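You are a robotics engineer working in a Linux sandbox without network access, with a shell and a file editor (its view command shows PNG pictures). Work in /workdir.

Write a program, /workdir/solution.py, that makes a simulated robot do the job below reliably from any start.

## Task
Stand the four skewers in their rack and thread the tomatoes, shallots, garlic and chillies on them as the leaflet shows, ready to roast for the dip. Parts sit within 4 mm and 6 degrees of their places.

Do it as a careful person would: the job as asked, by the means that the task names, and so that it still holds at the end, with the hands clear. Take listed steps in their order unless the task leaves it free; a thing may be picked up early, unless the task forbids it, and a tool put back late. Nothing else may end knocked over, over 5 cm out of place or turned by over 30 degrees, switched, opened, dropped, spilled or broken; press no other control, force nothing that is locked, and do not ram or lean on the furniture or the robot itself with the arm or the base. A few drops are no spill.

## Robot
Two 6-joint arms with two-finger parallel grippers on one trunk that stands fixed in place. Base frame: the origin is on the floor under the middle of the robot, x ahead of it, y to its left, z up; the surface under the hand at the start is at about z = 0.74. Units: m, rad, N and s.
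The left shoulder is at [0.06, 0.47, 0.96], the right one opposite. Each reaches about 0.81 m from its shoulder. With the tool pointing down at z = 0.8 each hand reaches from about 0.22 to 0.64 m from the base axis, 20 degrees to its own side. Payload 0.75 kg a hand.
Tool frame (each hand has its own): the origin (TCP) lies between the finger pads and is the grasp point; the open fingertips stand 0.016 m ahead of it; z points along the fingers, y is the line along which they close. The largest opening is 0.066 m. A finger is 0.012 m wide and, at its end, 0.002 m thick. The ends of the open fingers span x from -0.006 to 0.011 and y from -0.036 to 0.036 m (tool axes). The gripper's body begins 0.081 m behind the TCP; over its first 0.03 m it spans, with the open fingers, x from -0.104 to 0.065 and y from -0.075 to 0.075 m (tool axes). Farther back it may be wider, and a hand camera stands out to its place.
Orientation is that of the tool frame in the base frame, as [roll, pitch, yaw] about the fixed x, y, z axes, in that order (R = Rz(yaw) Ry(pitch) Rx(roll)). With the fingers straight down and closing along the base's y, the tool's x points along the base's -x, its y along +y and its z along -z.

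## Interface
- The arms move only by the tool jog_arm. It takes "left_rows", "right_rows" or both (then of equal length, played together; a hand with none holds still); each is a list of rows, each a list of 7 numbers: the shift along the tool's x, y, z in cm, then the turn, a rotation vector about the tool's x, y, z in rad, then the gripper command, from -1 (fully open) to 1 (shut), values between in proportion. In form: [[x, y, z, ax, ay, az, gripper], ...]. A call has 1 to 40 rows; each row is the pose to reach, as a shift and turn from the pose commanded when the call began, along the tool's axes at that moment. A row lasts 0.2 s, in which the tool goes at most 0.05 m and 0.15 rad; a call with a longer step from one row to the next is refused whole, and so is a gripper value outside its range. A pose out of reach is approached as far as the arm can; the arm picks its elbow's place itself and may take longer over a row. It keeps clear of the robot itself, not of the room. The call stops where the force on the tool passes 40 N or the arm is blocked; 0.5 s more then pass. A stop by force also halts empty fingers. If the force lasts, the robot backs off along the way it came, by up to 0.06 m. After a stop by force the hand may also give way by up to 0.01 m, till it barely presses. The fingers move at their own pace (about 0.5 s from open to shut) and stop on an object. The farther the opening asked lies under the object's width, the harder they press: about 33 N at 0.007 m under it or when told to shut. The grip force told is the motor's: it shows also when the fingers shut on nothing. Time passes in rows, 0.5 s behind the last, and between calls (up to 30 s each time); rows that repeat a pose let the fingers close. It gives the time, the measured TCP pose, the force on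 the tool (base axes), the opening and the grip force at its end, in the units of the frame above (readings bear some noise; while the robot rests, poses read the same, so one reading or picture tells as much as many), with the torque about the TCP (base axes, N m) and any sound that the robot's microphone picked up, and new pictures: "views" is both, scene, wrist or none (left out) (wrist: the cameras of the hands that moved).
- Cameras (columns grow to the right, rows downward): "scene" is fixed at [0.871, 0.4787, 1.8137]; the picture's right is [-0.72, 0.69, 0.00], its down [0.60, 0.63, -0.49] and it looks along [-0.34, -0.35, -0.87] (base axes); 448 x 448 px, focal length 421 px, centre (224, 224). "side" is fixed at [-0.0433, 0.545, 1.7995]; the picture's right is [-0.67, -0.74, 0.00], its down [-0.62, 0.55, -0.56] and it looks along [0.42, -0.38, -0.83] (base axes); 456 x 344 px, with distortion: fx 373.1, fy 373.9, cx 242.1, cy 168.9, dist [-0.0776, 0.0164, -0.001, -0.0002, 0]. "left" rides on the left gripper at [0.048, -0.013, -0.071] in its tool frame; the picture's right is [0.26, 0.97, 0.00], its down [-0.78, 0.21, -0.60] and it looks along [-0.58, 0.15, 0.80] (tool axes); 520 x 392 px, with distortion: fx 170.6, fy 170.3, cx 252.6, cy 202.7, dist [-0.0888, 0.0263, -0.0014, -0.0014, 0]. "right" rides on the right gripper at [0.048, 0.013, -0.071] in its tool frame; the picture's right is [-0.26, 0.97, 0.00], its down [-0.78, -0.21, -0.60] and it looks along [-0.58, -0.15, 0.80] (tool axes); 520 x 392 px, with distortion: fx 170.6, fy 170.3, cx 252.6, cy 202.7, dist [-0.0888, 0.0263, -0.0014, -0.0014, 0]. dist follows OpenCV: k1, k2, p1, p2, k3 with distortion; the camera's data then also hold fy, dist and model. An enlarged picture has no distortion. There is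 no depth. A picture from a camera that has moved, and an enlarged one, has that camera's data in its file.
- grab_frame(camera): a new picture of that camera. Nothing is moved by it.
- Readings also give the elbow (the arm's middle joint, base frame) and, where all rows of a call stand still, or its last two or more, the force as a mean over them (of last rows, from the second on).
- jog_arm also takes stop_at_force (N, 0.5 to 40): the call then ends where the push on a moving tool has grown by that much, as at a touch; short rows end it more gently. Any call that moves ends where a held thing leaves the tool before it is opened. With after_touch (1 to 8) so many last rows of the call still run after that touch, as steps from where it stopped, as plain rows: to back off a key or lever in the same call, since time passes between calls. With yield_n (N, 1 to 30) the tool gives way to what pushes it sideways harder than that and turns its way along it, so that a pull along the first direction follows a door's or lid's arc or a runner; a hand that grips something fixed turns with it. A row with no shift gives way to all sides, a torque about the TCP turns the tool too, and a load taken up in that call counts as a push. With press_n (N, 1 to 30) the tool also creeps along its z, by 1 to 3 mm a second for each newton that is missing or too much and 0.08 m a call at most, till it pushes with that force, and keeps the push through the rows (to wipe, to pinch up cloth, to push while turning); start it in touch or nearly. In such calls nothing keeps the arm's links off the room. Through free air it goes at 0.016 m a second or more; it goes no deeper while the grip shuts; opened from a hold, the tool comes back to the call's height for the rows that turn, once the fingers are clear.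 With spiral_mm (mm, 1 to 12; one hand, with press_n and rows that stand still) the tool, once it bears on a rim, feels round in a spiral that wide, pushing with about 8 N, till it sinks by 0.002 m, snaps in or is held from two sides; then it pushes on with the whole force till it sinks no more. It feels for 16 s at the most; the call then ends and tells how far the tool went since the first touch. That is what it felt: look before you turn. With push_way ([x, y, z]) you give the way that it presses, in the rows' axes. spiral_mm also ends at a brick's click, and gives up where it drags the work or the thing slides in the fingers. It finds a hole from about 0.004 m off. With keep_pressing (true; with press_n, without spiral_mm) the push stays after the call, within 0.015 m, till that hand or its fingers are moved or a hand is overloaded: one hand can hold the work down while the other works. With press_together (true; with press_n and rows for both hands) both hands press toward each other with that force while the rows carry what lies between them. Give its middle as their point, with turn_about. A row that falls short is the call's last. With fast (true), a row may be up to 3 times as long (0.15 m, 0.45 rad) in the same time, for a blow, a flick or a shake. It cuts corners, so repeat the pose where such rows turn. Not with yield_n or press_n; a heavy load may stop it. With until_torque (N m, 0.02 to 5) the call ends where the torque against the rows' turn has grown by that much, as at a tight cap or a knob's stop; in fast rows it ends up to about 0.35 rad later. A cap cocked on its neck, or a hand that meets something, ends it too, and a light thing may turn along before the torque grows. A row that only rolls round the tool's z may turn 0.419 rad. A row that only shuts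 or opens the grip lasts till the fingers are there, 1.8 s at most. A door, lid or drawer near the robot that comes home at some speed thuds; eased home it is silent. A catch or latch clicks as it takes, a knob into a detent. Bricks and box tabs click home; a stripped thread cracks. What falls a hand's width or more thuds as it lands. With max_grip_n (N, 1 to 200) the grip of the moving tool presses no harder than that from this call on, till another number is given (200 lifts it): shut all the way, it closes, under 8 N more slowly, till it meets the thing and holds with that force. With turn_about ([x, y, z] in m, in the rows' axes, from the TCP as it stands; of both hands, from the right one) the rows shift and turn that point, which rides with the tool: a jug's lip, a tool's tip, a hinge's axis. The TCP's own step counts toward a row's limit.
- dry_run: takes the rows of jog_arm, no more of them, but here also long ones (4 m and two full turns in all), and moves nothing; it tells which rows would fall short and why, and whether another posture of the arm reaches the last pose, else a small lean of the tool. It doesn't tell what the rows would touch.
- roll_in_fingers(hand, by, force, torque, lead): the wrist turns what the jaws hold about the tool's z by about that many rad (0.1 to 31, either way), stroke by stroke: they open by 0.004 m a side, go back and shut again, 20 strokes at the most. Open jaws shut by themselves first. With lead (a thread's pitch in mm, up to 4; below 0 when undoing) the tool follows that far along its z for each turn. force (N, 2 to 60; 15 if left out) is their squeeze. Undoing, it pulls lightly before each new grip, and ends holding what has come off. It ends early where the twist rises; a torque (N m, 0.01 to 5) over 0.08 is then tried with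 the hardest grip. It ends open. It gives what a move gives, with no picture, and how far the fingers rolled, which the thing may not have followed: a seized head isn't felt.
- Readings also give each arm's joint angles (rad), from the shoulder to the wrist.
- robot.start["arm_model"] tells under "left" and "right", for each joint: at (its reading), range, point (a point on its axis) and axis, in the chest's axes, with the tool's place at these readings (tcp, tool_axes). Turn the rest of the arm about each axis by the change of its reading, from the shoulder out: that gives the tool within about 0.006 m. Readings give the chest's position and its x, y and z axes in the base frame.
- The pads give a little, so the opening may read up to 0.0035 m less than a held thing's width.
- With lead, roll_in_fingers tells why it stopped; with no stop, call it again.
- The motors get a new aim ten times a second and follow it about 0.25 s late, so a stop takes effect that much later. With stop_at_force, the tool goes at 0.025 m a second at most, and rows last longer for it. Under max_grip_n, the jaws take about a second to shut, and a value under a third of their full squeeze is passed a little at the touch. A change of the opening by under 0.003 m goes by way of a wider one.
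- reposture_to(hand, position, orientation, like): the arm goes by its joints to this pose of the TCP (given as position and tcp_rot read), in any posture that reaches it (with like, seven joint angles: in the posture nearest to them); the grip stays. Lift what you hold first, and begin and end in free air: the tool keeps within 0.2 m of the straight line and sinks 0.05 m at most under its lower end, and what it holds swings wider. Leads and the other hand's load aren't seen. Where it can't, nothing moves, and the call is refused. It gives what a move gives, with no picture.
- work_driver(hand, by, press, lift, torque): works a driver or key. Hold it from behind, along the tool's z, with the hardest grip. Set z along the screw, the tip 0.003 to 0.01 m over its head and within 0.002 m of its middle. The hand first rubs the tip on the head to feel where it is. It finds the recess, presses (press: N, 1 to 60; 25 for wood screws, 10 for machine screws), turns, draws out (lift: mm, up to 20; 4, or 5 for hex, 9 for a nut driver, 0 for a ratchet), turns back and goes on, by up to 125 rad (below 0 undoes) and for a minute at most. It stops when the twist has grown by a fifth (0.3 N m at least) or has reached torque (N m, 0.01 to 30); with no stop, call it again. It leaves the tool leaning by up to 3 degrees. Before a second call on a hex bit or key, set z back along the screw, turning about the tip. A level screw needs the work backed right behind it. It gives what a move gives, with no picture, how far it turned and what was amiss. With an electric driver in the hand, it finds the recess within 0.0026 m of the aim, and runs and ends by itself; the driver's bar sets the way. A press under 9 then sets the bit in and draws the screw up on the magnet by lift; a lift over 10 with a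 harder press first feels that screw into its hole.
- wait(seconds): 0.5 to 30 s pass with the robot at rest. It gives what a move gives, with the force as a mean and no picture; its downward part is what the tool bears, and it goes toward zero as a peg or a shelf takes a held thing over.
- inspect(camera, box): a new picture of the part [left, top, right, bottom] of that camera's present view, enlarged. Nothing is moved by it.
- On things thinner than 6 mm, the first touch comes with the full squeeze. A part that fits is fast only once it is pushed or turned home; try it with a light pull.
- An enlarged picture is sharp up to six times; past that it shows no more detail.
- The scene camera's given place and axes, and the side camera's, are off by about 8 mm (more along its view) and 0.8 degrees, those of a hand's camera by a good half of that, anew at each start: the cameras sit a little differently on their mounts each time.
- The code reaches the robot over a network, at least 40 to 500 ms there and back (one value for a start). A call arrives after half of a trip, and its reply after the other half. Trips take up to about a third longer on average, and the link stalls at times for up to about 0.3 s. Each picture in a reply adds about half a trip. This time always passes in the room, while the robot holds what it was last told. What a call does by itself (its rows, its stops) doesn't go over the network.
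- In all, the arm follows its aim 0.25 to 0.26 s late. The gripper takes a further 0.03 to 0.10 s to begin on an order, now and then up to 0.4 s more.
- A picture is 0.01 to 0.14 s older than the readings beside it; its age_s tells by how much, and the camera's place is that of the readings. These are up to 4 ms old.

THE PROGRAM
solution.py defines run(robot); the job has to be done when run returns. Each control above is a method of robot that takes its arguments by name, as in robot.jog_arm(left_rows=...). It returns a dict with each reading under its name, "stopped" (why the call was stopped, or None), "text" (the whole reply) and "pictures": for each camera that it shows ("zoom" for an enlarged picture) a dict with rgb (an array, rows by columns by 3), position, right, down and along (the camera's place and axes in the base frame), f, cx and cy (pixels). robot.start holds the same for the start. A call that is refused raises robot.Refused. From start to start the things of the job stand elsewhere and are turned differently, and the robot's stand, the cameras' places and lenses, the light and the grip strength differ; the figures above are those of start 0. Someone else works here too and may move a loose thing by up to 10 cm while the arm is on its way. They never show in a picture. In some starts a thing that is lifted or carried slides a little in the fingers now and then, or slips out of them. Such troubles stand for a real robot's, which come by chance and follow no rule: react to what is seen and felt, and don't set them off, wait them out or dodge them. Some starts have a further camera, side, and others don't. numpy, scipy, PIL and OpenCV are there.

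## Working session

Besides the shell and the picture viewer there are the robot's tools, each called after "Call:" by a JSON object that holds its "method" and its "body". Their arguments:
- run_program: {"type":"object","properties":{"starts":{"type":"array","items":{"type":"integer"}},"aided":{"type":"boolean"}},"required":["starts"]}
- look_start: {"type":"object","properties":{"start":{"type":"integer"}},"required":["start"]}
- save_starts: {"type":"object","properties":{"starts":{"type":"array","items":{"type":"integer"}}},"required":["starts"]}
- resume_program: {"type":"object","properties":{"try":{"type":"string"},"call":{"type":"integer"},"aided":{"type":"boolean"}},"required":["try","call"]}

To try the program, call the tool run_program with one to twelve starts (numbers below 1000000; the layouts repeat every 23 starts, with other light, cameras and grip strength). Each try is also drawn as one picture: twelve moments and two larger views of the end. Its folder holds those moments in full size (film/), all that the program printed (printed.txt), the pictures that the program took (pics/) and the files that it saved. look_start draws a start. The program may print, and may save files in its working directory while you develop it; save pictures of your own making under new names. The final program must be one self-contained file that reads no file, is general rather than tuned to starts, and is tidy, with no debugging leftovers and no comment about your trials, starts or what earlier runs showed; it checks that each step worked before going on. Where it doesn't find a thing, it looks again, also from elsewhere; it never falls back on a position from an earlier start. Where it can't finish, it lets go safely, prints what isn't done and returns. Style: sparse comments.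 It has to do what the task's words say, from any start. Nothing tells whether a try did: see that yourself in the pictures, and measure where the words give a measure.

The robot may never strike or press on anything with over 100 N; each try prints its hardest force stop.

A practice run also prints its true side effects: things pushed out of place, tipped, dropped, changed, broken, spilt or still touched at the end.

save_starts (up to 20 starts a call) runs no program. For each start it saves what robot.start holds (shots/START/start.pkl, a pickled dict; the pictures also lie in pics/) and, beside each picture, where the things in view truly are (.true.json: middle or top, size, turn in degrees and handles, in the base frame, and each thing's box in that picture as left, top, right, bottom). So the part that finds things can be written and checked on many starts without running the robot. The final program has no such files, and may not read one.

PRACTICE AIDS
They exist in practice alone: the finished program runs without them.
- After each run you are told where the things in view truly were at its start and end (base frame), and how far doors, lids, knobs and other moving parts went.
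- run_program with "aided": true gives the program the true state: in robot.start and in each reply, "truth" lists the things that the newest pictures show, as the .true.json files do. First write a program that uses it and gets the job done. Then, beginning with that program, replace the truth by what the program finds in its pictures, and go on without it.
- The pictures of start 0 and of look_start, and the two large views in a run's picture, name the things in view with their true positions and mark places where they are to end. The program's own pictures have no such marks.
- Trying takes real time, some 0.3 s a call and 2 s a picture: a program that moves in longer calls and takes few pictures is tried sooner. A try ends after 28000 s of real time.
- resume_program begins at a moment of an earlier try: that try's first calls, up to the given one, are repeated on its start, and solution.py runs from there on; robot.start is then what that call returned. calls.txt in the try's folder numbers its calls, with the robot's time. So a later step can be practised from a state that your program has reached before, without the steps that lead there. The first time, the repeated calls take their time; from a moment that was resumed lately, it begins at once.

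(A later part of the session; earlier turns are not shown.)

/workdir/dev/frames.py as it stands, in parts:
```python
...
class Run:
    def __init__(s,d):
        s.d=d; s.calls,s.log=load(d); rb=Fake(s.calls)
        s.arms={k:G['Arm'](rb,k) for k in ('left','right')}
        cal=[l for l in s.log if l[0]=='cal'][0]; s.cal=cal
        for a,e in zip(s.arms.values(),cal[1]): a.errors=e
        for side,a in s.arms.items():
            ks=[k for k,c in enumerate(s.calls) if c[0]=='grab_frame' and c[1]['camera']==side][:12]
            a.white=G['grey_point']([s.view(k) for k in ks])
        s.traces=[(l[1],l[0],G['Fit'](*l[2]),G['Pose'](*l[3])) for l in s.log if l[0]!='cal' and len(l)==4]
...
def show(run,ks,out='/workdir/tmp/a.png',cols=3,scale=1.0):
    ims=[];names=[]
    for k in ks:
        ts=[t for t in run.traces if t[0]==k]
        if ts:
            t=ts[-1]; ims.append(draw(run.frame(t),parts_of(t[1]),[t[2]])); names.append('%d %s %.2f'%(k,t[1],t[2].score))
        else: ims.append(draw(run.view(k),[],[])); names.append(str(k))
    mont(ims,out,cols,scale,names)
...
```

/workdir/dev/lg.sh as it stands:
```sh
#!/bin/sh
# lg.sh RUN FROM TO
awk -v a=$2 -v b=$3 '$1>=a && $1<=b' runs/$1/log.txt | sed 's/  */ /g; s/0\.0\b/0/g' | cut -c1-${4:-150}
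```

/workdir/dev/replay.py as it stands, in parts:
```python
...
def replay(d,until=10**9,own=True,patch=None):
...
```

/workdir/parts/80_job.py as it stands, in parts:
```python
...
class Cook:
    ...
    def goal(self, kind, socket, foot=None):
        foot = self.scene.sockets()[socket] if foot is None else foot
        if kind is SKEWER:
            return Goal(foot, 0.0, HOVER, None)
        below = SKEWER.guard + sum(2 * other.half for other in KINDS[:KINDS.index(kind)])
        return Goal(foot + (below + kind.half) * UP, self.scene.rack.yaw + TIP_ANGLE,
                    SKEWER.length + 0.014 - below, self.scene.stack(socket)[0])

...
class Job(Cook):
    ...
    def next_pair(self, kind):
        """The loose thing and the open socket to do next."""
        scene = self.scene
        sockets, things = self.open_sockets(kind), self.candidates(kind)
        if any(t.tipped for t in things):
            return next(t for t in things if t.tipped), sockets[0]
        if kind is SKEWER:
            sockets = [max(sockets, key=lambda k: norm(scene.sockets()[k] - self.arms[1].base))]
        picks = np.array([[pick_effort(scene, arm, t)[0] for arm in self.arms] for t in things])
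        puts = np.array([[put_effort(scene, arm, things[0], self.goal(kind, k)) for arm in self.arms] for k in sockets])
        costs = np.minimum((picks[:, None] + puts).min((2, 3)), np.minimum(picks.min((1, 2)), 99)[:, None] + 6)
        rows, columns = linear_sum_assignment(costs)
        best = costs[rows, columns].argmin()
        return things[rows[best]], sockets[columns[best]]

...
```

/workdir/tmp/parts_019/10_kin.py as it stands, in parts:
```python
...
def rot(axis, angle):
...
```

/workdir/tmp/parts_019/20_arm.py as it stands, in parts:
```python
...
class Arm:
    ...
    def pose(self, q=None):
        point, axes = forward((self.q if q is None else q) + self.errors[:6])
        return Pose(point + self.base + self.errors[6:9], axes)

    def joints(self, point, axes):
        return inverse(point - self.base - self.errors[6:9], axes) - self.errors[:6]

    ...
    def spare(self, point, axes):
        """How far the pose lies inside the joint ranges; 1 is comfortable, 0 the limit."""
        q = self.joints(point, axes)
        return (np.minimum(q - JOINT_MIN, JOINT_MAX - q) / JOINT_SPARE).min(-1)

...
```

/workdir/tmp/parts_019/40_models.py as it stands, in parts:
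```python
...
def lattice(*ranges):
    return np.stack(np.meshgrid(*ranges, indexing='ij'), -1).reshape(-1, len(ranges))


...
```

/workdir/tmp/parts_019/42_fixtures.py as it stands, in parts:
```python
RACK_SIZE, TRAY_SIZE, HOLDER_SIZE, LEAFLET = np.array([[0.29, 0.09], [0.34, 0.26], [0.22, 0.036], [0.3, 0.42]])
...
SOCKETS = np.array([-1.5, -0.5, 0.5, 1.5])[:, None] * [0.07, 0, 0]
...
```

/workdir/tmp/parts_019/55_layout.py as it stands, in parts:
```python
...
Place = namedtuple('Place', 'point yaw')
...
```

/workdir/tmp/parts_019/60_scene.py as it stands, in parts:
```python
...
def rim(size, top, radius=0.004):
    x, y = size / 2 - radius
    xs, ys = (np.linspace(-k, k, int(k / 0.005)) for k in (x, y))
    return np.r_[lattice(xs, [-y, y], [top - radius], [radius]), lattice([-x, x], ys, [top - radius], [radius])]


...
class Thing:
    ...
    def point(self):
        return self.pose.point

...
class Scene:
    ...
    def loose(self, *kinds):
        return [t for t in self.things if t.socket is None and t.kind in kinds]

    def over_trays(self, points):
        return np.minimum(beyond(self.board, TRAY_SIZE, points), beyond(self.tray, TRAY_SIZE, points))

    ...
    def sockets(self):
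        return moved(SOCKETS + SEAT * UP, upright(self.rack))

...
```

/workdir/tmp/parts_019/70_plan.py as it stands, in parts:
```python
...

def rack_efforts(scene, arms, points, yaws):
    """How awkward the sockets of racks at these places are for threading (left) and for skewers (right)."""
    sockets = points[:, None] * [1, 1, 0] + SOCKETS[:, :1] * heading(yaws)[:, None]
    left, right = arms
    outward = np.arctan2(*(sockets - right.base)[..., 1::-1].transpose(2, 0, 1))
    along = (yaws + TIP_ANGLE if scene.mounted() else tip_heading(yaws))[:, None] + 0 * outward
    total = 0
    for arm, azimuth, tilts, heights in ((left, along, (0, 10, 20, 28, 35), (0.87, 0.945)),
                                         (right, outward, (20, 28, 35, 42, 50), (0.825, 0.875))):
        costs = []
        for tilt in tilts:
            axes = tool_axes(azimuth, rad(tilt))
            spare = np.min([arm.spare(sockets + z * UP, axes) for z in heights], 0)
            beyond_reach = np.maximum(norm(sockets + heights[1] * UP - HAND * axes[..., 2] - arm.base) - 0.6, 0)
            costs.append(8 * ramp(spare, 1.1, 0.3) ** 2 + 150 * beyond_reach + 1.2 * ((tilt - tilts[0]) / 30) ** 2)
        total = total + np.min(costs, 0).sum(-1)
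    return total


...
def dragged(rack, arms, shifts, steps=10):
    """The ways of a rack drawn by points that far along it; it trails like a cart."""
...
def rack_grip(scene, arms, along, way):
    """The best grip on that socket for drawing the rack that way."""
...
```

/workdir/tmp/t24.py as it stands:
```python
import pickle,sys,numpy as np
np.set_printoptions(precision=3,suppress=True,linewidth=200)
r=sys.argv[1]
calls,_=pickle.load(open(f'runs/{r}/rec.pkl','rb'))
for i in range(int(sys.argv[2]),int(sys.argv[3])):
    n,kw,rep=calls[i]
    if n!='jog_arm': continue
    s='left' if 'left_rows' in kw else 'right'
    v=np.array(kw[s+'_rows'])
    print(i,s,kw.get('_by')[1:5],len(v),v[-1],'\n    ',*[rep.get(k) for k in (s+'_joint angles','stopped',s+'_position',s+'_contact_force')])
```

```bash
cd /workdir && cat > tmp/t29.py <<'E'
import sys; sys.path.insert(0,'dev')
from replay import *
import traceback
np.set_printoptions(precision=3,suppress=True,linewidth=200)
def patch(G):
    asides=G['asides']
    def a2(arm,pose):
        r=asides(arm,pose)
        if arm.robot._r.k>425:
            print('hover',pose.point,arm.joints(*pose),arm.spare(*pose),[ (p.point,arm.spare(*p)) for p in r])
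        return r
    G['asides']=a2
G,job,F,rb=replay('019_start9',435,patch=patch)
E
time python tmp/t29.py; cat > tmp/t30.py <<'E'
import sys; sys.path.insert(0,'dev')
from replay import *
np.set_printoptions(precision=3,suppress=True,linewidth=200)
G,job,F,rb=replay('019_start7',84)
sc=job.scene
for t in sc.loose(G['SKEWER']):
    print(t.point,[G['pick_effort'](sc,a,t)[0].min() for a in job.arms])
for k in range(4):
    print(sc.sockets()[k],[G['put_effort'](sc,a,t,job.goal(G['SKEWER'],k)).min() for a in job.arms])
    for t in sc.loose(G['SKEWER']): print('   ',[(G['pick_effort'](sc,a,t)[0]+G['put_effort'](sc,a,t,job.goal(G['SKEWER'],k))).min() for a in job.arms])
print(G['rack_efforts'](sc,job.arms,sc.rack.point[None],np.array([sc.rack.yaw])), job.arms[1].base, job.arms[1].errors)
E
time python tmp/t30.py
```

```text
hover [ 0.4   -0.083  0.952] [-1.064  0.857  0.651  0.195  1.218 -0.527] 0.9136976721568439 [(array([ 0.38 , -0.112,  0.956]), np.float64(-0.08926156495513038)), (array([ 0.419, -0.054,  0.956]), np.float64(1.3044612529689923))]
[ 0.584 -0.293  0.746] [np.float64(inf), np.float64(0.5944444444444444)]
[ 0.585 -0.174  0.747] [np.float64(inf), np.float64(1.0879006494829635)]
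[ 0.584 -0.234  0.748] [np.float64(inf), np.float64(1.0925245182539765)]
[ 0.587 -0.114  0.746] [np.float64(inf), np.float64(0.839804688481662)]
[0.576 0.084 0.746] [np.float64(2.0953994943111086e-29), np.float64(inf)]
    [np.float64(inf), np.float64(inf)]
    [np.float64(inf), np.float64(inf)]
    [np.float64(inf), np.float64(inf)]
    [np.float64(inf), np.float64(inf)]
[0.513 0.053 0.746] [np.float64(1.5702485443711586e-35), np.float64(0.0)]
    [np.float64(inf), np.float64(0.9038194444444445)]
    [np.float64(inf), np.float64(1.1224938836658065)]
    [np.float64(inf), np.float64(1.1175860694765902)]
    [np.float64(inf), np.float64(0.9038194444444445)]
[0.45  0.022 0.746] [np.float64(1.5630643172519836e-45), np.float64(0.0)]
    [np.float64(inf), np.float64(0.5944444444444444)]
    [np.float64(inf), np.float64(1.0879006494829635)]
    [np.float64(inf), np.float64(1.0925245182539765)]
    [np.float64(inf), np.float64(0.839804688481662)]
[ 0.388 -0.009  0.746] [np.float64(1.9269730938307256e-46), np.float64(0.0)]
    [np.float64(inf), np.float64(0.5944444444444444)]
    [np.float64(inf), np.float64(1.0879006494829635)]
    [np.float64(inf), np.float64(1.0925245182539765)]
    [np.float64(inf), np.float64(0.839804688481662)]
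[14.635] [ 0.06 -0.47  0.96] [-0.033 -0.01  -0.002  0.068  0.03   0.02   0.002 -0.    -0.002 -0.005  0.001  0.005 -0.005 -0.006  0.001]
real	0m34.325s
user	0m45.415s
sys	0m1.054s

real	0m26.643s
user	0m36.584s
sys	0m0.818s
```

```bash
cd /workdir && cat >> tmp/t30.py <<'E'
globals().update({k:v for k,v in G.items() if not k.startswith('__') and k not in ('G',)})
scene=sc; arms=job.arms
print(scene.board,scene.tray,scene.front,scene.rack)
rack = scene.rack
along, x, y = lattice(SOCKETS[:, 0], *[np.arange(-0.18, 0.181, 0.015)] * 2).T
points, yaws = dragged(rack, along, np.c_[x, y, 0 * x])
edge = rim(RACK_SIZE, 0, 0)[::4, :3]
outlines = points[:, ::2, None] + edge @ rot(2, -yaws[:, ::2])
room = np.minimum(scene.over_trays(outlines), outlines[..., 0] - scene.front + 0.03).min(-1)
free = np.flatnonzero(room[:, 1:].min(-1) > min(room[0, 0] - 0.001, 0.012))
print(room[0,0],len(free))
costs = rack_efforts(scene, arms, points[free, -1], yaws[free, -1]) + 8 * np.hypot(x, y)[free] + 3
for k in np.argsort(costs)[:14]:
    way = [Place(*place) for place in zip(points[free[k]], yaws[free[k]])]
    print(costs[k].round(1),along[free[k]],points[free[k],-1],np.degrees(yaws[free[k],-1]).round(),rack_grip(scene, arms, along[free[k]], way)[0])
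E
python tmp/t30.py | tail -17; python - <<'E'
import cv2,glob
f=sorted(glob.glob('/workdir/runs/019_start7/film/*'));print(f[-3:])
E
```

```text
[14.635] [ 0.06 -0.47  0.96] [-0.033 -0.01  -0.002  0.068  0.03   0.02   0.002 -0.    -0.002 -0.005  0.001  0.005 -0.005 -0.006  0.001]
Place(point=array([ 0.516, -0.203,  0.74 ]), yaw=np.float64(0.0)) Place(point=array([0.516, 0.421, 0.74 ]), yaw=np.float64(0.0)) 0.3460000000000003 Place(point=array([0.482, 0.037, 0.738]), yaw=np.float64(-2.677895238906416))
0.015434423200853226 742
15.9 -0.035 [0.468 0.05  0.738] -148.0 0.534364451694516
17.4 -0.035 [0.47  0.063 0.738] -145.0 0.23460439558481044
17.6 -0.10500000000000001 [0.482 0.037 0.738] -153.0 0.2500539611034555
17.6 0.035 [0.482 0.037 0.738] -153.0 0.06454528826133721
17.6 0.10500000000000001 [0.482 0.037 0.738] -153.0 4.1671121470798766e-05
17.6 -0.035 [0.482 0.037 0.738] -153.0 0.06254285960653518
17.8 -0.10500000000000001 [0.478 0.03  0.738] -158.0 0.48967747179356913
17.8 0.10500000000000001 [0.472 0.041 0.738] -160.0 0.001557200774672698
18.4 -0.10500000000000001 [0.486 0.045 0.738] -149.0 0.30788843340995287
18.4 -0.035 [0.483 0.051 0.738] -150.0 0.09133729657359507
19.4 -0.035 [0.471 0.076 0.738] -141.0 0.1373803364846935
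19.6 -0.10500000000000001 [0.475 0.024 0.738] -163.0 0.5217533887598094
19.6 -0.035 [0.484 0.064 0.738] -147.0 0.0900012072031523
19.6 -0.10500000000000001 [0.49  0.054 0.738] -145.0 0.28899811007195453
['/workdir/runs/019_start7/film/09_186s.png', '/workdir/runs/019_start7/film/10_219s.png', '/workdir/runs/019_start7/film/11_237s.png']
```

View /workdir/runs/019_start7/film.png

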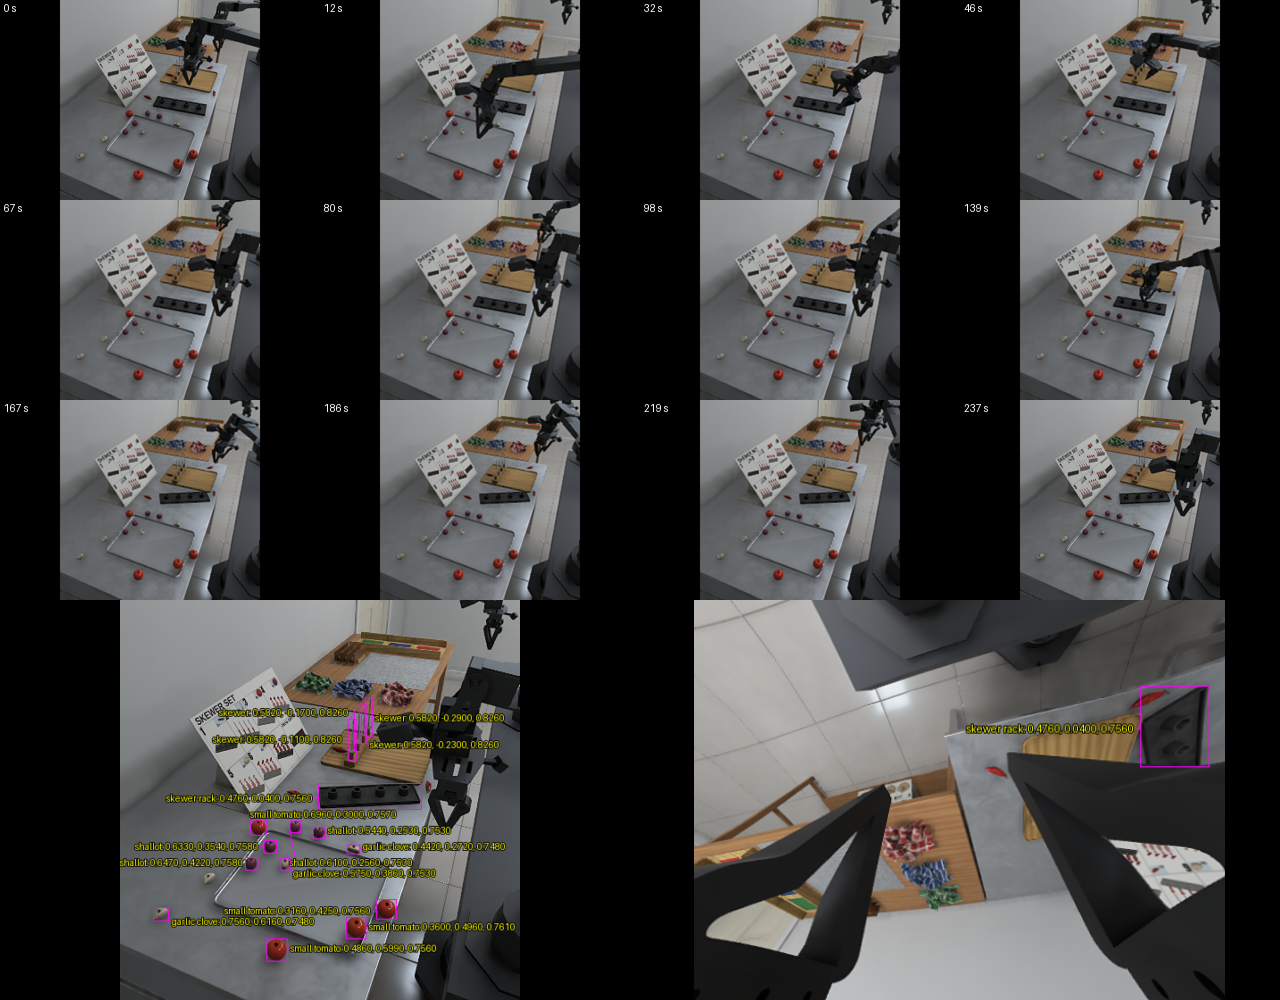

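```bash
cd /workdir && dev/lg.sh 019_start3 770 930 130; python tmp/t24.py 019_start3 782 786
```

```text
771 shut 0.031 19.4 26.2 [0.9 -1.4 -0.1]
773 chilli [0.293 -0.348 0.753] 1 right [10 0] False 7.8 1236.9
775 ~spot chilli 0.92/85 (1.0 1.0) x0.999 [3.9 1.9 0.2] [0.4 0.6 5.4]
777 ~spot chilli 0.93/89 (1.0 1.0) x1.000 [0.1 0.2 0] [0 0.1 0.4]
781 shut 0.0998 18.6 18.9 [1.8 0.1 -0.2]
782 ~grasp chilli 0.83/71 (1.0 0.9) x1.010 [1.6 1.0 -0.1] [0.1 -0.9 10.6]
784 TROUBLE the right hand lost its load
788 found chilli [0.298 -0.339 0.75]
788 chilli [0.298 -0.339 0.75] 1 right [0 10] False 5.3 1265.3
792 ~tipped chilli 0.80/155 (0.8 1.0) x1.001 [-0.8 -1.2 -0.7] [128.6 -18.7 -122.3]
792 ~spot chilli 0.80/155 (0.8 1.0) x1.001 [-2.3 1.3 0.9] [61.7 -78.3 -66.8]
792 chilli [0.296 -0.338 0.751] 1 right [180 0] False 24.6 1278.4
797 ~tipped chilli 0.84/155 (0.8 1.0) x1.007 [-0.9 -1.0 -0.9] [132.3 -17.8 -117.2]
797 ~spot chilli 0.84/155 (0.8 1.0) x1.007 [0 0 0.6] [-0.3 -0.7 0.4]
799 ~spot chilli 0.71/79 (0.8 0.7) x0.991 [0.8 0.7 0] [0 0 -0.8]
805 shut 2.8 14.4 15.8 [2.6 0.5 0.6]
806 ~grasp chilli 0.63/42 (0.8 0.2) x0.972 [-0.3 2.1 0] [7.4 0 1.5]
806 TROUBLE the chilli moved as it was gripped
808 chilli [0.299 -0.338 0.753] 1 right [180 -12.0] False 23.8 1307.9
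813 ~tipped chilli 0.80/154 (0.8 1.0) x0.997 [1.7 3.2 1.6] [-12.0 -90.1 7.9]
813 ~spot chilli 0.80/154 (0.8 1.0) x0.997 [3.8 0.1 0.7] [1.1 -1.4 -0.1]
815 ~spot chilli 0.81/65 (0.9 0.8) x0.984 [-1.0 0.2 -0.8] [0 0 0.9]
819 shut -0.0264 14.4 15.8 [1.7 -0.9 0.3]
820 ~grasp chilli 0.74/37 (0.8 1.0) x1.003 [-1.1 0.7 -0.1] [1.5 0 -1.5]
821 righting [-5.0 48.0 19.6] [0.531 2.78e-16 0.749] 6.2
831 ~tipped chilli 0.90/178 (1.0 1.0) x1.021 [-4.6 2.4 -0.3] [83.2 159.5 -2.5]
831 ~spot chilli 0.90/178 (1.0 1.0) x1.021 [9.4 20.8 -3.7] [162.8 -74.9 0.2]
831 chilli [0.54 0.0221 0.747] 1 left [170 20] False 6.5 1175.1
836 ~spot chilli 0.90/84 (0.9 1.0) x1.003 [0.6 -1.3 0.6] [0.1 0 0]
840 shut 0.143 16.7 17.6 [0.129 0.638 -0.0601]
841 ~grasp chilli 0.98/67 (1.0 1.0) x0.987 [0.5 0.5 -0.1] [-1.0 0.5 -3.9]
842 righting [10 48.0 18.7] [0.291 2.78e-16 0.749] 6.0
853 ~tipped chilli 0.75/156 (0.7 1.0) x1.002 [-0.5 -0.5 -0.9] [86.3 15.3 5.0]
853 ~spot chilli 0.75/156 (0.7 1.0) x1.002 [-1.8 2.9 -3.2] [-0.8 -7.6 -0.5]
853 chilli [0.29 0.00243 0.747] 1 left [130 -12.0] False 18.1 1415.2
858 ~tipped chilli 0.77/155 (0.7 1.0) x0.990 [-2.1 -0.7 -0.9] [89.6 11.8 9.0]
858 ~spot chilli 0.77/155 (0.7 1.0) x0.990 [-0.2 0.1 0.1] [2.5 -0.7 0.4]
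861 ~spot chilli 0.79/87 (0.8 0.9) x0.989 [-1.1 0.2 -0.2] [-0.1 0 -0.3]
866 shut 1.8 16.7 40.5 [-1.1 -0.6 1.7]
868 chilli [0.288 0.0027 0.746] 1 right [170 10] False 6.0 1363.9
876 ~tipped chilli 0.74/152 (0.7 1.0) x0.985 [-2.1 1.1 -0.1] [78.8 -46.7 4.9]
876 ~spot chilli 0.74/152 (0.7 1.0) x0.985 [-6.9 3.4 1.5] [2.3 0.2 8.9]
876 chilli [0.281 0.00606 0.748] 1 right [170 10] False 6.0 1485.8
881 ~tipped chilli 0.71/152 (0.7 1.0) x0.984 [-2.4 0.9 0.4] [79.0 -46.8 4.4]
881 ~spot chilli 0.71/152 (0.7 1.0) x0.984 [-0.3 -0.4 0.6] [0.1 -0.2 -0.2]
883 ~spot chilli 0.85/79 (0.9 0.9) x0.982 [0.9 0.4 -0.6] [0 0.1 -0.9]
887 shut 0.54 14.4 17.6 [0.308 -0.00643 0.253]
888 ~grasp chilli 0.66/36 (0.7 1.0) x0.994 [-0.8 -1.3 -0.3] [2.0 1.4 -9.6]
888 TROUBLE the chilli moved as it was gripped
890 chilli [0.282 0.00636 0.748] 1 right [180 10] False 8.0 1519.5
895 ~tipped chilli 0.75/153 (0.7 1.0) x0.990 [-1.5 1.7 -0.5] [67.8 -62.3 4.8]
895 ~spot chilli 0.75/153 (0.7 1.0) x0.990 [3.1 1.8 -0.6] [-0.2 -0.6 -11.0]
895 chilli [0.285 0.00813 0.747] 1 left [180 10] False 6.4 1467.9
902 ~tipped chilli 0.81/155 (0.8 1.0) x0.991 [0.4 1.3 1.1] [66.4 -65.2 7.6]
902 ~spot chilli 0.81/155 (0.8 1.0) x0.991 [1.0 -1.2 0.7] [-0.1 -1.4 0.4]
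904 ~spot chilli 0.69/67 (0.7 1.0) x0.969 [0.1 -1.0 -1.3] [0.1 -0.1 -0.2]
908 shut 0.197 16.0 15.8 [-1.3 1.2 1.4]
909 ~grasp chilli 0.59/44 (0.7 1.0) x0.988 [-1.5 0 0] [1.2 0 0.7]
909 TROUBLE the chilli moved as it was gripped
911 chilli [0.287 0.00649 0.747] 1 right [180 10] False 6.9 1539.8
919 ~tipped chilli 0.77/154 (0.7 1.0) x0.991 [-1.7 0.7 0.5] [68.6 -57.3 4.0]
919 ~spot chilli 0.77/154 (0.7 1.0) x0.991 [-0.7 3.5 0.1] [-2.1 3.4 1.9]
921 ~spot chilli 0.79/87 (0.9 0.7) x0.992 [-0.1 0.4 -0.2] [0 0.1 -0.6]
925 shut 0.347 14.4 15.8 [0.199 0.253 -0.348]
926 ~grasp chilli 0.76/42 (0.9 0.5) x0.970 [-0.8 0.4 -0.1] [4.2 7.1 1.2]
927 righting [5.0 48.0 18.8] [0.531 2.78e-16 0.749] 6.1
783 right ['follow', 'move', 'rise', 'take'] 5 [ 0.273  0.453 -5.046 -0.015  0.014  0.003  1.   ] 
     [0.468, 0.119, 0.0, 2.403, 0.007, 0.644, 2.072] None [0.2955, -0.3502, 0.8069] [0.4, -0.3, -9.7]
784 right ['follow', 'travel', 'lay_down', 'deliver'] 37 [38.422 -2.79   1.506  0.039  0.02  -2.284  1.   ] 
     [1.141, 0.93, 0.0, 0.939, 0.012, 1.307, 0.457] None [0.2894, 0.036, 0.8034] [-0.8, -1.4, 3.3]
785 right ['set_opening', 'back_off', 'work', 'run'] 3 [-0.247 -0.131 -1.506 -0.008 -0.019  0.001  0.576] 
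     [1.14, 0.93, 0.0, 0.953, 0.012, 1.299, 0.456] None [0.2897, 0.034, 0.7997] [3.5, 8.9, -2.4]
```

```bash
cd /workdir && sed -i "s/camera'\]==side\]\[:12\]/camera']==side][:14]/" dev/frames.py && grep -n "def fit_piece" -A62 parts/50_calib.py | sed -n 1,70p && python - <<'E'
import sys; sys.path.insert(0,'dev')
from frames import *
r=Run('019_start3')
show(r,[782,790,792,795,797,799,806,813,820,829,831,841],'tmp/a.png',4,0.8)
for t in r.traces:
    if 785<t[0]<935 and t[1].startswith(('tipped','grasp')): print(t[0],t[1],t[2].axes[2].round(2),t[2].axes[:2,0].round(2),round(t[2].score,2))
E
```

```text
108:def fit_piece(views, kind, point, yaw, sigma):
109-    """Best fit of an upright vegetable; tries all headings if yaw is None."""
110-    parts = kind.parts[:1]
111-    if yaw is None and kind.period:
112-        starts = np.arange(0, kind.period, np.pi / 4)
113-        fits = [fit(views, parts, point, rot(2, a), np.r_[sigma[:5], 0.25, sigma[6:]], 2) for a in starts]
114-        best = max(fits, key=lambda f: f.score)
115-        return fit(views, parts, best.point, best.axes, np.r_[sigma[:5], 0.1, sigma[6:]])
116-    return fit(views, parts, point, rot(2, yaw or 0.0), sigma)
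117-
118-
119-def fit_tipped(views, kind, point):
120-    """Best fit of a vegetable that may lie any way."""
121-    rolls = (0, 90, 180, 270) if kind.pointed else (15, 40, 65, 90)
122-    yaw, roll = rad(lattice(np.arange(0, 360, 30), rolls)).T
123-    fits = [fit(views, kind.parts, point, axes, [0.003, 0.003, 0.004, 0.14, 0.14, 0.17], 2)
124-            for axes in rot(2, yaw) @ rot(0, roll)]
125-    fits = [fit(views, kind.parts, *f[:2], [0.001] * 3 + [0.1] * 3 + [0.01], 4)
126-            for f in sorted(fits, key=lambda f: -f.score)[:8]]
127-    best = max(fits, key=lambda f: f.score * f.count ** 0.1)
128-    return best._replace(axes=best.axes @ rot(0, np.pi * (best.axes[2, 2] < 0 and not kind.pointed)))
129-
130-
131-def calibrate(arms, views, tips):
132-    """Learns the arms' errors from the vegetables seen in many postures; returns their sightings."""
133-    seen = {arm: [s for view in views[arm] for s in sightings(view)] for arm in arms}
134-    maps = []
135-    for arm in arms:
136-        for radius in (0.03, 0.02, 0.01):
137-            groups = cluster(seen[arm], np.array([ground(s) for s in seen[arm]]), radius)
138-            if len(groups) < 4:
139-                raise Trouble('too few vegetables seen to check the arms by')
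140-            places = adjust([arm], groups, tips)
141-        maps.append([(g[0].kind, p) for g, p in zip(groups, places)])
142-    shifts = np.array([p - o for kind, p in maps[0] for other, o in maps[1] if kind is other and norm(p - o) < 0.1])
143-    shift = shifts[np.argmax(np.exp(-(norm(shifts - shifts[:, None]) / 0.015) ** 2).sum(1))]
144-    both = seen[arms[0]] + seen[arms[1]]
145-    for radius in (0.018, 0.008):
146-        points = np.array([ground(s) + shift * (s.view.arm is arms[1]) for s in both])
147-        groups, shift = cluster(both, points, radius), 0
148-        places = adjust(arms, groups, tips)
149-    exact = []
150-    for group, place in zip(groups, places):
151-        kind = group[0].kind
152-        near = sorted(group, key=lambda s: norm(s.view.point - place))[:5]
153-        whole = fit_piece([s.view for s in near], kind, place, None, [0.003] * 3 + [0.01] * 3)
154-        rays = []
155-        for s in group:
156-            own = fit([s.view], kind.parts[:1], whole.point, whole.axes, [0.0015] * 3 + [0.002] * 3, 2)
157-            local = (own.point - s.view.point) @ s.view.axes
158-            if own.score > 0.7 and own.count > 50:
159-                rays.append(Sighting(s.view, kind, unit(local), 0.00015 + 0.0006 * norm(local)))
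160-        if len(rays) >= 2:
161-            exact.append(rays)
162-    return exactTraceback (most recent call last):
  File "<stdin>", line 3, in <module>
  File "/workdir/dev/frames.py", line 14, in __init__
    s.traces=[(l[1],l[0],G['Fit'](*l[2]),G['Pose'](*l[3])) for l in s.log if l[0]!='cal' and len(l)==4]
                                         ~~~~~~~~~^^^^^^^
TypeError: Pose.__new__() takes 3 positional arguments but 7 were given
```

View /workdir/tmp/a.png

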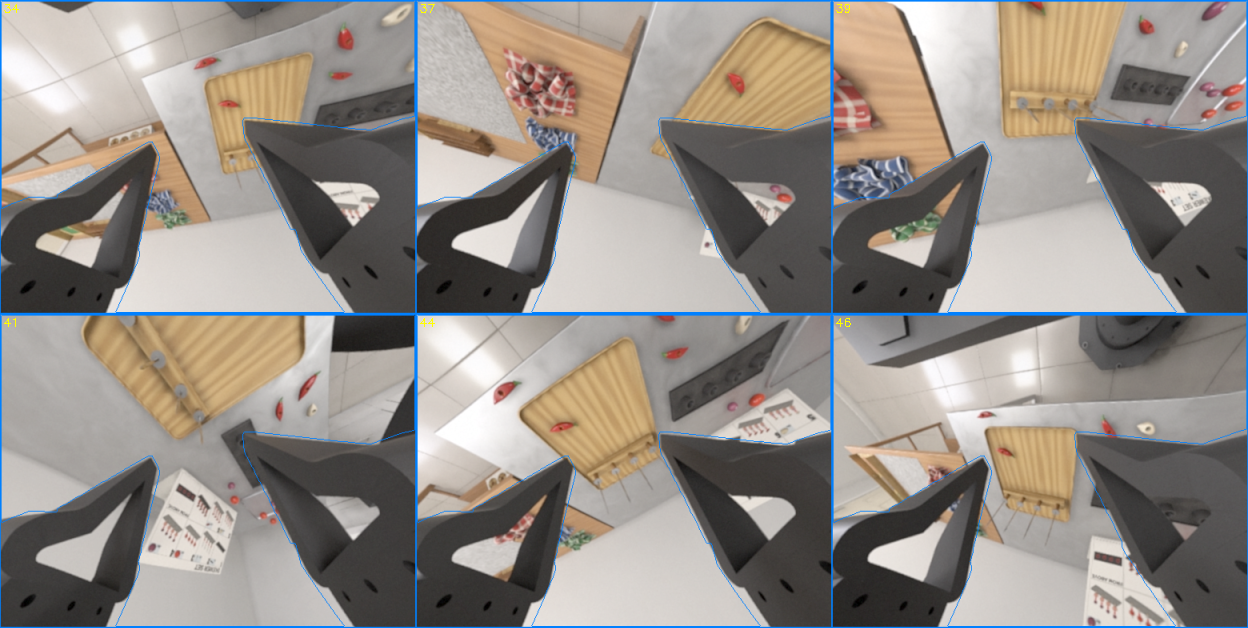

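```bash
cd /workdir && sed -i "s/G\['Pose'\](\*l\[3\])/G['Pose'](*l[3][:2])/" dev/frames.py && python - <<'E'
import sys; sys.path.insert(0,'dev')
from frames import *
r=Run('019_start3')
show(r,[782,790,792,795,797,799,806,813,820,829,831,841],'tmp/a.png',4,0.75)
for t in r.traces:
    if 785<t[0]<935 and t[1].startswith(('tipped','grasp')): print(t[0],t[1],t[2].axes[2].round(2),t[2].axes[:2,0].round(2),round(t[2].score,2))
E
```

```text
792 tipped chilli [ 0.14  0.99 -0.03] [-0.1  -0.99] 0.8
797 tipped chilli [ 0.14  0.99 -0.05] [-0.1  -0.99] 0.84
806 grasp chilli [ 0.01  1.   -0.04] [-0.09 -1.  ] 0.63
813 tipped chilli [ 0.12  0.99 -0.07] [-0.12 -0.99] 0.8
820 grasp chilli [ 0.09  0.99 -0.07] [-0.13 -0.99] 0.74
831 tipped chilli [-0.   -0.02 -1.  ] [-0.86  0.51] 0.9
841 grasp chilli [-0.   -0.04 -1.  ] [-0.83  0.56] 0.98
853 tipped chilli [0.13 0.99 0.04] [0.97 0.23] 0.75
858 tipped chilli [ 0.15  0.99 -0.  ] [0.96 0.23] 0.77
876 tipped chilli [ 0.12  0.99 -0.03] [ 0.87 -0.47] 0.74
881 tipped chilli [ 0.13  0.99 -0.04] [ 0.87 -0.47] 0.71
888 grasp chilli [ 0.09  1.   -0.05] [ 0.77 -0.63] 0.66
895 tipped chilli [ 0.14  0.99 -0.04] [ 0.75 -0.64] 0.75
902 tipped chilli [ 0.16  0.99 -0.05] [ 0.76 -0.64] 0.81
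909 grasp chilli [ 0.14  0.99 -0.07] [ 0.76 -0.63] 0.59
919 tipped chilli [0.13 0.99 0.01] [ 0.78 -0.61] 0.77
926 grasp chilli [-0.01  1.    0.03] [ 0.8 -0.6] 0.76
```

View /workdir/tmp/a.png

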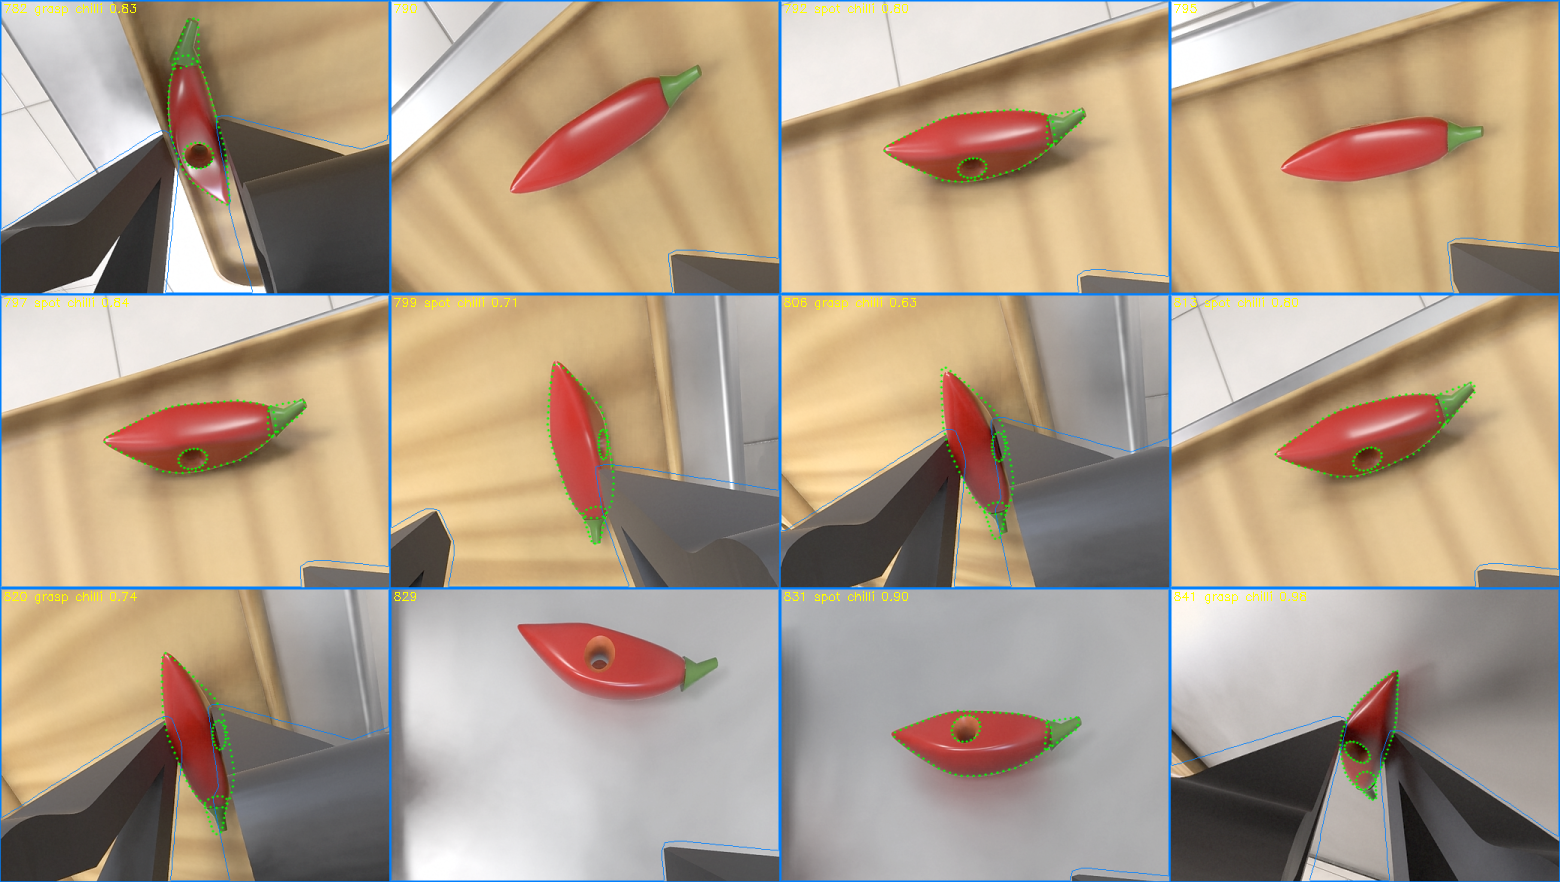

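```bash
cd /workdir && dev/lg.sh 019_start15 585 765 120 | grep -v "~rack" | sed 's/| vs true.*yaw/| yaw/'; python tmp/t24.py 019_start15 590 594
```

```text
586 ~spot garlic 1.00/80 (1.0 1.0) x1.001 [-0.3 -0.1 0] [0 0 0.3] | yaw 1 tilt 1/0
590 shut -0.144 24.5 22.5 [0.8 -1.2 -0.4]
591 ~grasp garlic 0.97/71 (1.0 0.9) x1.005 [2.3 -0.9 -0.1] [0 -0.3 2.5] | yaw 2 tilt 1/0
593 TROUBLE the left hand lost its load
599 found garlic [0.336 0.205 0.751]
599 garlic [0.336 0.205 0.751] 0 left [0 10] True 1.0 889.6
603 ~tipped garlic 0.71/160 (0.8 1.0) x0.998 [0.7 3.4 2.9] [161.8 -67.9 -37.4]
603 ~spot garlic 0.71/160 (0.8 1.0) x0.998 [0.4 0.8 5.5] [-138.0 -86.8 20.1] | yaw 20 tilt 159/145
603 garlic [0.336 0.206 0.757] 0 left [190 50] False 12.4 899.9
608 ~tipped garlic 0.73/148 (0.7 0.8) x1.007 [1.9 1.1 -2.2] [138.9 -58.1 96.1]
608 ~spot garlic 0.73/148 (0.7 0.8) x1.007 [1.1 -1.4 -3.1] [-40.2 -77.7 2.4] | yaw -8 tilt 113/145
608 garlic [0.337 0.204 0.753] 0 left [130 0] False 17.5 911.9
613 ~tipped garlic 0.71/160 (0.7 0.7) x0.995 [3.1 0.7 1.0] [-135.0 66.4 -98.0]
613 ~spot garlic 0.71/160 (0.7 0.7) x0.995 [0.3 0.2 0.9] [0.1 -2.1 0] | yaw -6 tilt 111/145
615 ~spot garlic 0.67/60 (0.7 1.0) x1.002 [0.8 0 -0.1] [0 0 -0.7] | yaw -7 tilt 111/145
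620 shut -2.8 6.1 31.6 [0.6 -0.7 -3.5]
620 TROUBLE the fingers missed the garlic
622 garlic [0.339 0.205 0.754] 0 left [310 10] False 17.6 933.8
625 ~spot garlic 0.21/80 (0.2 0.2) x1.001 [0.1 7.8 -0.1] [75.9 -113.4 77.2]
625 TROUBLE a garlic is not where it was
629 found garlic [0.313 0.217 0.751]
629 garlic [0.591 -0.0128 0.748] 3 right [310 35.0] False 15.4 859.9
632 ~spot garlic 0.98/80 (1.0 0.9) x1.000 [0.2 -0.9 0.1] [0 -0.1 -8.1]
634 ~spot garlic 0.95/80 (1.0 0.9) x1.005 [0.1 0.3 0.4] [-0.1 0.1 0]
638 shut 0.067 19.0 31.6 [0 1.1 -0.2]
640 garlic [0.591 -0.0134 0.749] 3 right [0 35.0] True 1.8 972.3
642 ~spot garlic 0.99/80 (1.0 1.0) x1.002 [-2.7 -1.0 -0.3] [0.1 -0.2 1.2]
644 ~spot garlic 0.96/80 (1.0 0.9) x1.004 [0.4 0.6 0.5] [-0.1 0 0.2]
648 shut 0.177 19.0 20.4 [-0.2 -0.9 -1.5]
649 ~grasp garlic 0.80/55 (0.7 1.0) x1.007 [-0.4 0 -0.1] [-0.6 0.4 0.3]
656 ~skewer 0.95/66 (1.0) x1.000 [-0.4 -0.2 -1.6] [0.3 -0.4 0] | yaw -0 tilt 0/0
658 ~load garlic 0.89/56 (0.9 1.0) x1.009 [0.5 0 -0.4] [0.5 1.2 0.8]
660 ~load garlic 0.90/56 (0.9 1.0) x1.008 [0.1 0 -0.2] [0.6 0.2 0.3]
660 aimed [-0.2 1.0 1.0]
662 ~load garlic 0.93/56 (0.9 1.0) x1.007 [-0.1 0.1 -0.1] [-0.7 -1.5 -0.3]
662 entered [-0.928 -0.351 -0.649] 0.618
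666 ~pierced skewer 0.88/50 (0.9) x1.000 [0.4 0.1 -1.5] [0.3 0.1 0]
666 down 0 [-0.226 0.65 0.397] [-0.135 0.159 0.181]
671 ~on garlic 0.99/80 (1.0 1.0) x0.999 [-1.7 -0.2 -0.1] [0.1 -0.3 0.3]
671 review garlic [-1.7 -0.2 -0.1] 0.317 False
671 garlic [0.313 0.217 0.751] 0 left [350 20] True 17.3 950.8
674 ~spot garlic 0.42/80 (0.5 0.1) x1.002 [1.0 -0.1 1.3] [5.4 -1.3 -173.0]
674 TROUBLE a garlic is not where it was
678 found garlic [0.313 0.217 0.751]
678 garlic [0.313 0.217 0.751] 0 left [350 20] True 17.5 1032.7
682 ~tipped garlic 0.91/140 (0.9 1.0) x0.999 [1.9 1.0 -1.2] [-27.7 -127.1 114.4]
682 ~spot garlic 0.91/140 (0.9 1.0) x0.999 [2.6 0.6 2.4] [93.6 -24.5 -4.2] | yaw 13 tilt 97/95
682 garlic [0.316 0.217 0.753] 0 left [350 20] False 22.1 1039.9
686 ~spot garlic 0.92/60 (0.9 1.0) x1.001 [0.7 0.5 0.3] [0 -0.1 0.8] | yaw 14 tilt 97/95
690 TROUBLE the fingers did not get down to the garlic
692 garlic [0.317 0.218 0.754] 0 left [170 10] False 20.7 1057.0
697 ~tipped garlic 0.85/140 (0.9 1.0) x1.007 [2.9 0.6 -1.0] [-27.9 -122.8 120.9]
697 ~spot garlic 0.85/140 (0.9 1.0) x1.007 [3.4 -11.3 -0.2] [-4.8 -0.3 -0.2] | yaw 15 tilt 92/95
697 garlic [0.32 0.206 0.753] 0 left [190 0] False 17.2 1069.9
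701 ~spot garlic 0.85/60 (0.9 1.0) x1.001 [-0.7 -0.4 0.1] [0.1 0 -1.3] | yaw 14 tilt 92/95
705 shut -1.2 24.5 22.5 [-0.7 -0.3 -1.5]
706 ~grasp garlic 0.82/69 (0.8 0.8) x1.020 [0.2 1.8 0.2] [-0.8 0.3 1.4] | yaw 11 tilt 91/103
707 TROUBLE the left hand lost its load
711 found garlic [0.319 0.214 0.751]
711 garlic [0.319 0.214 0.751] 0 left [0 0] True 18.6 1093.9
715 ~tipped garlic 0.91/140 (0.9 1.0) x1.000 [-0.6 1.5 -0.4] [90.3 -19.2 10.8]
715 ~spot garlic 0.91/140 (0.9 1.0) x1.000 [2.6 1.4 2.8] [91.2 -13.5 5.3] | yaw 13 tilt 92/95
715 garlic [0.322 0.215 0.754] 0 left [0 -12.0] False 23.8 1107.1
719 ~spot garlic 0.84/80 (0.9 0.8) x0.999 [-0.2 -0.1 -0.1] [0 0 0.1] | yaw 13 tilt 92/95
723 TROUBLE the fingers did not get down to the garlic
725 garlic [0.321 0.215 0.754] 0 left [180 20] False 23.9 1123.7
729 ~spot garlic 0.88/60 (0.9 1.0) x1.005 [1.8 -2.4 -0.5] [0 0 0.2] | yaw 11 tilt 92/85
733 TROUBLE the fingers did not get down to the garlic
735 garlic [0.323 0.213 0.753] 0 left [0 10] False 24.9 1142.4
740 ~spot garlic 0.91/80 (0.9 1.0) x1.000 [1.9 -3.0 0.1] [-0.1 0 1.3] | yaw 11 tilt 92/85
744 TROUBLE the fingers did not get down to the garlic
752 TROUBLE a place is out of reach of the left hand
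760 TROUBLE a place is out of reach of the left hand
590 left ['set_opening', 'take', 'fetch', 'advance'] 6 [ 0.45  -0.477 -0.694  0.021  0.016  0.003  1.   ] 
     [0.759, 0.407, 0.0, 2.138, 0.038, 0.602, 2.232] None [0.3042, 0.2323, 0.764] [-0.1, -1.8, 1.0]
592 left ['follow', 'move', 'rise', 'take'] 5 [ 0.422 -0.364 -5.219  0.015  0.017 -0.008  1.   ] 
     [0.757, 0.291, 0.0, 2.129, 0.037, 0.735, 2.248] None [0.303, 0.2338, 0.8054] [-1.2, 1.8, -9.2]
593 left ['follow', 'travel', 'look_from_above', 'check_rack'] 27 [ 10.73  -14.679 -17.866  -0.049  -0.002   2.194   1.   ] 
     [0.735, 0.663, 0.0, 0.771, 0.003, 1.73, 0.058] None [0.4485, 0.1174, 1.0008] [-16.9, 14.8, -6.9]
```

```bash
cd /workdir && dev/lg.sh 019_start8 84 135 120 | sed 's/| vs true.*yaw/| yaw/';  dev/lg.sh 019_start8 200 290 120 | sed 's/| vs true.*yaw/| yaw/'
```

```text
87 drag cost 11.0
87 rack [0.478 0.148 0.74] -90.2 [0.39 0.122 0.74] -61.8 3
87 chilli [0.346 0.159 0.748] None left [0 0] False 4.4 152.4
89 ~spot chilli 0.91/92 (1.0 1.0) x1.012 [0.4 0.4 0.2] [-0.5 0.2 0.2]
91 ~spot chilli 0.92/88 (1.0 1.0) x1.014 [-0.2 -0.3 0.5] [0 0 0.1]
96 shut 0.231 15.4 15.8 [-0.808 -0.0719 0.125]
97 ~grasp chilli 0.87/70 (1.0 0.9) x0.997 [-0.7 0.3 -0.1] [-0.1 -0.4 0.8]
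100 ~load chilli 0.89/71 (1.0 0.9) x0.998 [0.2 -0.1 -0.2] [0.5 1.4 0]
104 drag cost 9.5
104 rack [0.478 0.148 0.74] -90.2 [0.39 0.122 0.74] -61.8 2
104 chilli [0.393 -0.0332 0.749] None right [190 10] False 14.8 124.9
110 ~tipped chilli 0.85/173 (0.8 1.0) x1.014 [0.3 0 -3.9] [2.4 5.5 0.2]
110 ~spot chilli 0.85/173 (0.8 1.0) x1.014 [0.3 0.6 -2.2] [-0.5 0.5 0.2]
112 ~spot chilli 0.91/84 (0.9 1.0) x1.015 [0.2 0.4 0.5] [0 0.1 -0.1]
117 shut 2.4 22.7 18.9 [2.3 -0.8 2.3]
117 TROUBLE the fingers missed the chilli
119 drag cost 9.5
119 rack [0.478 0.148 0.74] -90.2 [0.39 0.122 0.74] -61.8 2
119 chilli [0.394 -0.0323 0.747] None left [330 10] False 17.8 190
122 ~spot chilli 0.89/90 (1.0 1.0) x1.004 [-0.6 1.2 2.9] [0 1.0 -0.5]
124 ~spot chilli 0.89/89 (1.0 1.0) x1.004 [-0.7 0.5 0] [0 -0.1 0]
128 shut 0.774 21.0 27.4 [-0.5 -1.0 0.8]
130 drag cost 9.5
130 rack [0.478 0.148 0.74] -90.2 [0.39 0.122 0.74] -61.8 2
130 chilli [0.393 -0.0306 0.75] None right [20 0] False 14.6 233.3
135 ~tipped chilli 0.75/172 (0.7 1.0) x1.013 [0 0 0] [0.3 0 0.1]
135 ~spot chilli 0.75/172 (0.7 1.0) x1.013 [-5.2 5.5 -3.8] [-0.2 -1.2 8.2]
135 drag cost 9.5
135 rack [0.478 0.148 0.74] -90.2 [0.39 0.122 0.74] -61.8 2
135 chilli [0.387 -0.0251 0.746] None left [0 28.0] False 13.0 262.3
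200 ~spot chilli 0.85/89 (1.0 0.9) x1.007 [-0.3 0.1 0.2] [0 0 -0.1]
204 shut 1.2 18.9 15.8 [0 0 1.5]
204 TROUBLE the fingers missed the chilli
206 drag cost 9.5
206 rack [0.478 0.148 0.74] -90.2 [0.39 0.122 0.74] -61.8 2
206 chilli [0.387 -0.0182 0.749] None left [180 0] False 6.1 388.6
210 ~spot chilli 0.83/87 (0.8 1.0) x1.017 [1.0 0.8 -0.6] [0.1 0.1 2.0]
212 ~spot chilli 0.91/86 (0.9 1.0) x1.015 [0.2 -0.4 0.5] [0 0.1 0.2]
217 shut 2.9 18.5 15.8 [-0.2 -1.6 3.0]
218 ~grasp chilli 0.90/74 (0.9 1.0) x0.998 [0.3 0.9 0] [-1.6 2.1 0.9]
220 TROUBLE the left hand lost its load
224 found chilli [0.391 0.0215 0.75]
224 drag cost 9.5
224 rack [0.478 0.148 0.74] -90.2 [0.39 0.122 0.74] -61.8 2
224 chilli [0.391 0.0215 0.75] None left [180 10] False 4.8 479.3
226 ~spot chilli 0.94/88 (1.0 1.0) x1.013 [-0.9 -1.5 -1.8] [0.1 0.4 -16.4]
226 drag cost 9.5
226 rack [0.478 0.148 0.74] -90.2 [0.39 0.122 0.74] -61.8 2
226 chilli [0.39 0.02 0.749] None left [180 10] False 4.6 488.7
228 ~spot chilli 0.94/88 (1.0 1.0) x1.013 [0.1 0 -0.1] [0.1 0 -0.1]
230 ~spot chilli 0.96/86 (1.0 1.0) x1.011 [0.4 -0.4 0.3] [0 0.1 0.2]
234 shut -0.338 15.7 15.8 [0.375 0.519 -0.326]
235 ~grasp chilli 0.97/59 (1.0 1.0) x0.988 [0.1 -0.8 -0.1] [-0.6 1.4 -0.3]
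239 ~load chilli 0.98/55 (1.0 0.9) x0.990 [0.3 -0.2 -0.4] [1.2 0.4 -0.1]
243 drag cost 8.0
243 rack [0.478 0.148 0.74] -90.2 [0.39 0.122 0.74] -61.8 1
243 garlic [0.373 0.239 0.749] None left [180 0] False 4.4 521.7
245 ~spot garlic 1.00/80 (1.0 1.0) x1.004 [0.7 -0.7 -0.4] [0.2 0.1 -0.7]
247 ~spot garlic 0.99/80 (1.0 1.0) x1.005 [0.1 -0.3 0.2] [0 0.1 0.3]
251 shut 0.346 19.2 20.4 [0.719 0.374 0.126]
252 ~grasp garlic 0.97/58 (1.0 0.9) x1.006 [0.6 -0.3 0] [-0.3 -0.1 -1.3]
255 ~load garlic 0.96/56 (1.0 0.9) x1.007 [0.2 -0.1 -0.3] [0.2 1.3 -0.6]
259 drag cost 6.5
259 rack [0.478 0.148 0.74] -90.2 [0.39 0.122 0.74] -61.8 0
261 ~rack 0.88/277 (1.0 0.5) x1.000 [0.5 0.9 0.7] [0.4 -0.1 0]
265 rack grip left [-0.032 0 0.032] 27.6
267 drawn [4.6 2.6 1.6]
273 ~rack 0.90/498 (1.0 0.7) x1.000 [0 -0.1 -0.3] [0.2 0 0]
273 drag cost 3.2
273 skewer [0.527 -0.0827 0.745] 0 left [310 42.0] True 1.1 586.3
275 ~spot skewer 0.64/140 (0.3 0.1) x1.000 [-1.0 8.6 -0.1] [-0.9 -0.1 0]
275 TROUBLE a skewer is not where it was
```

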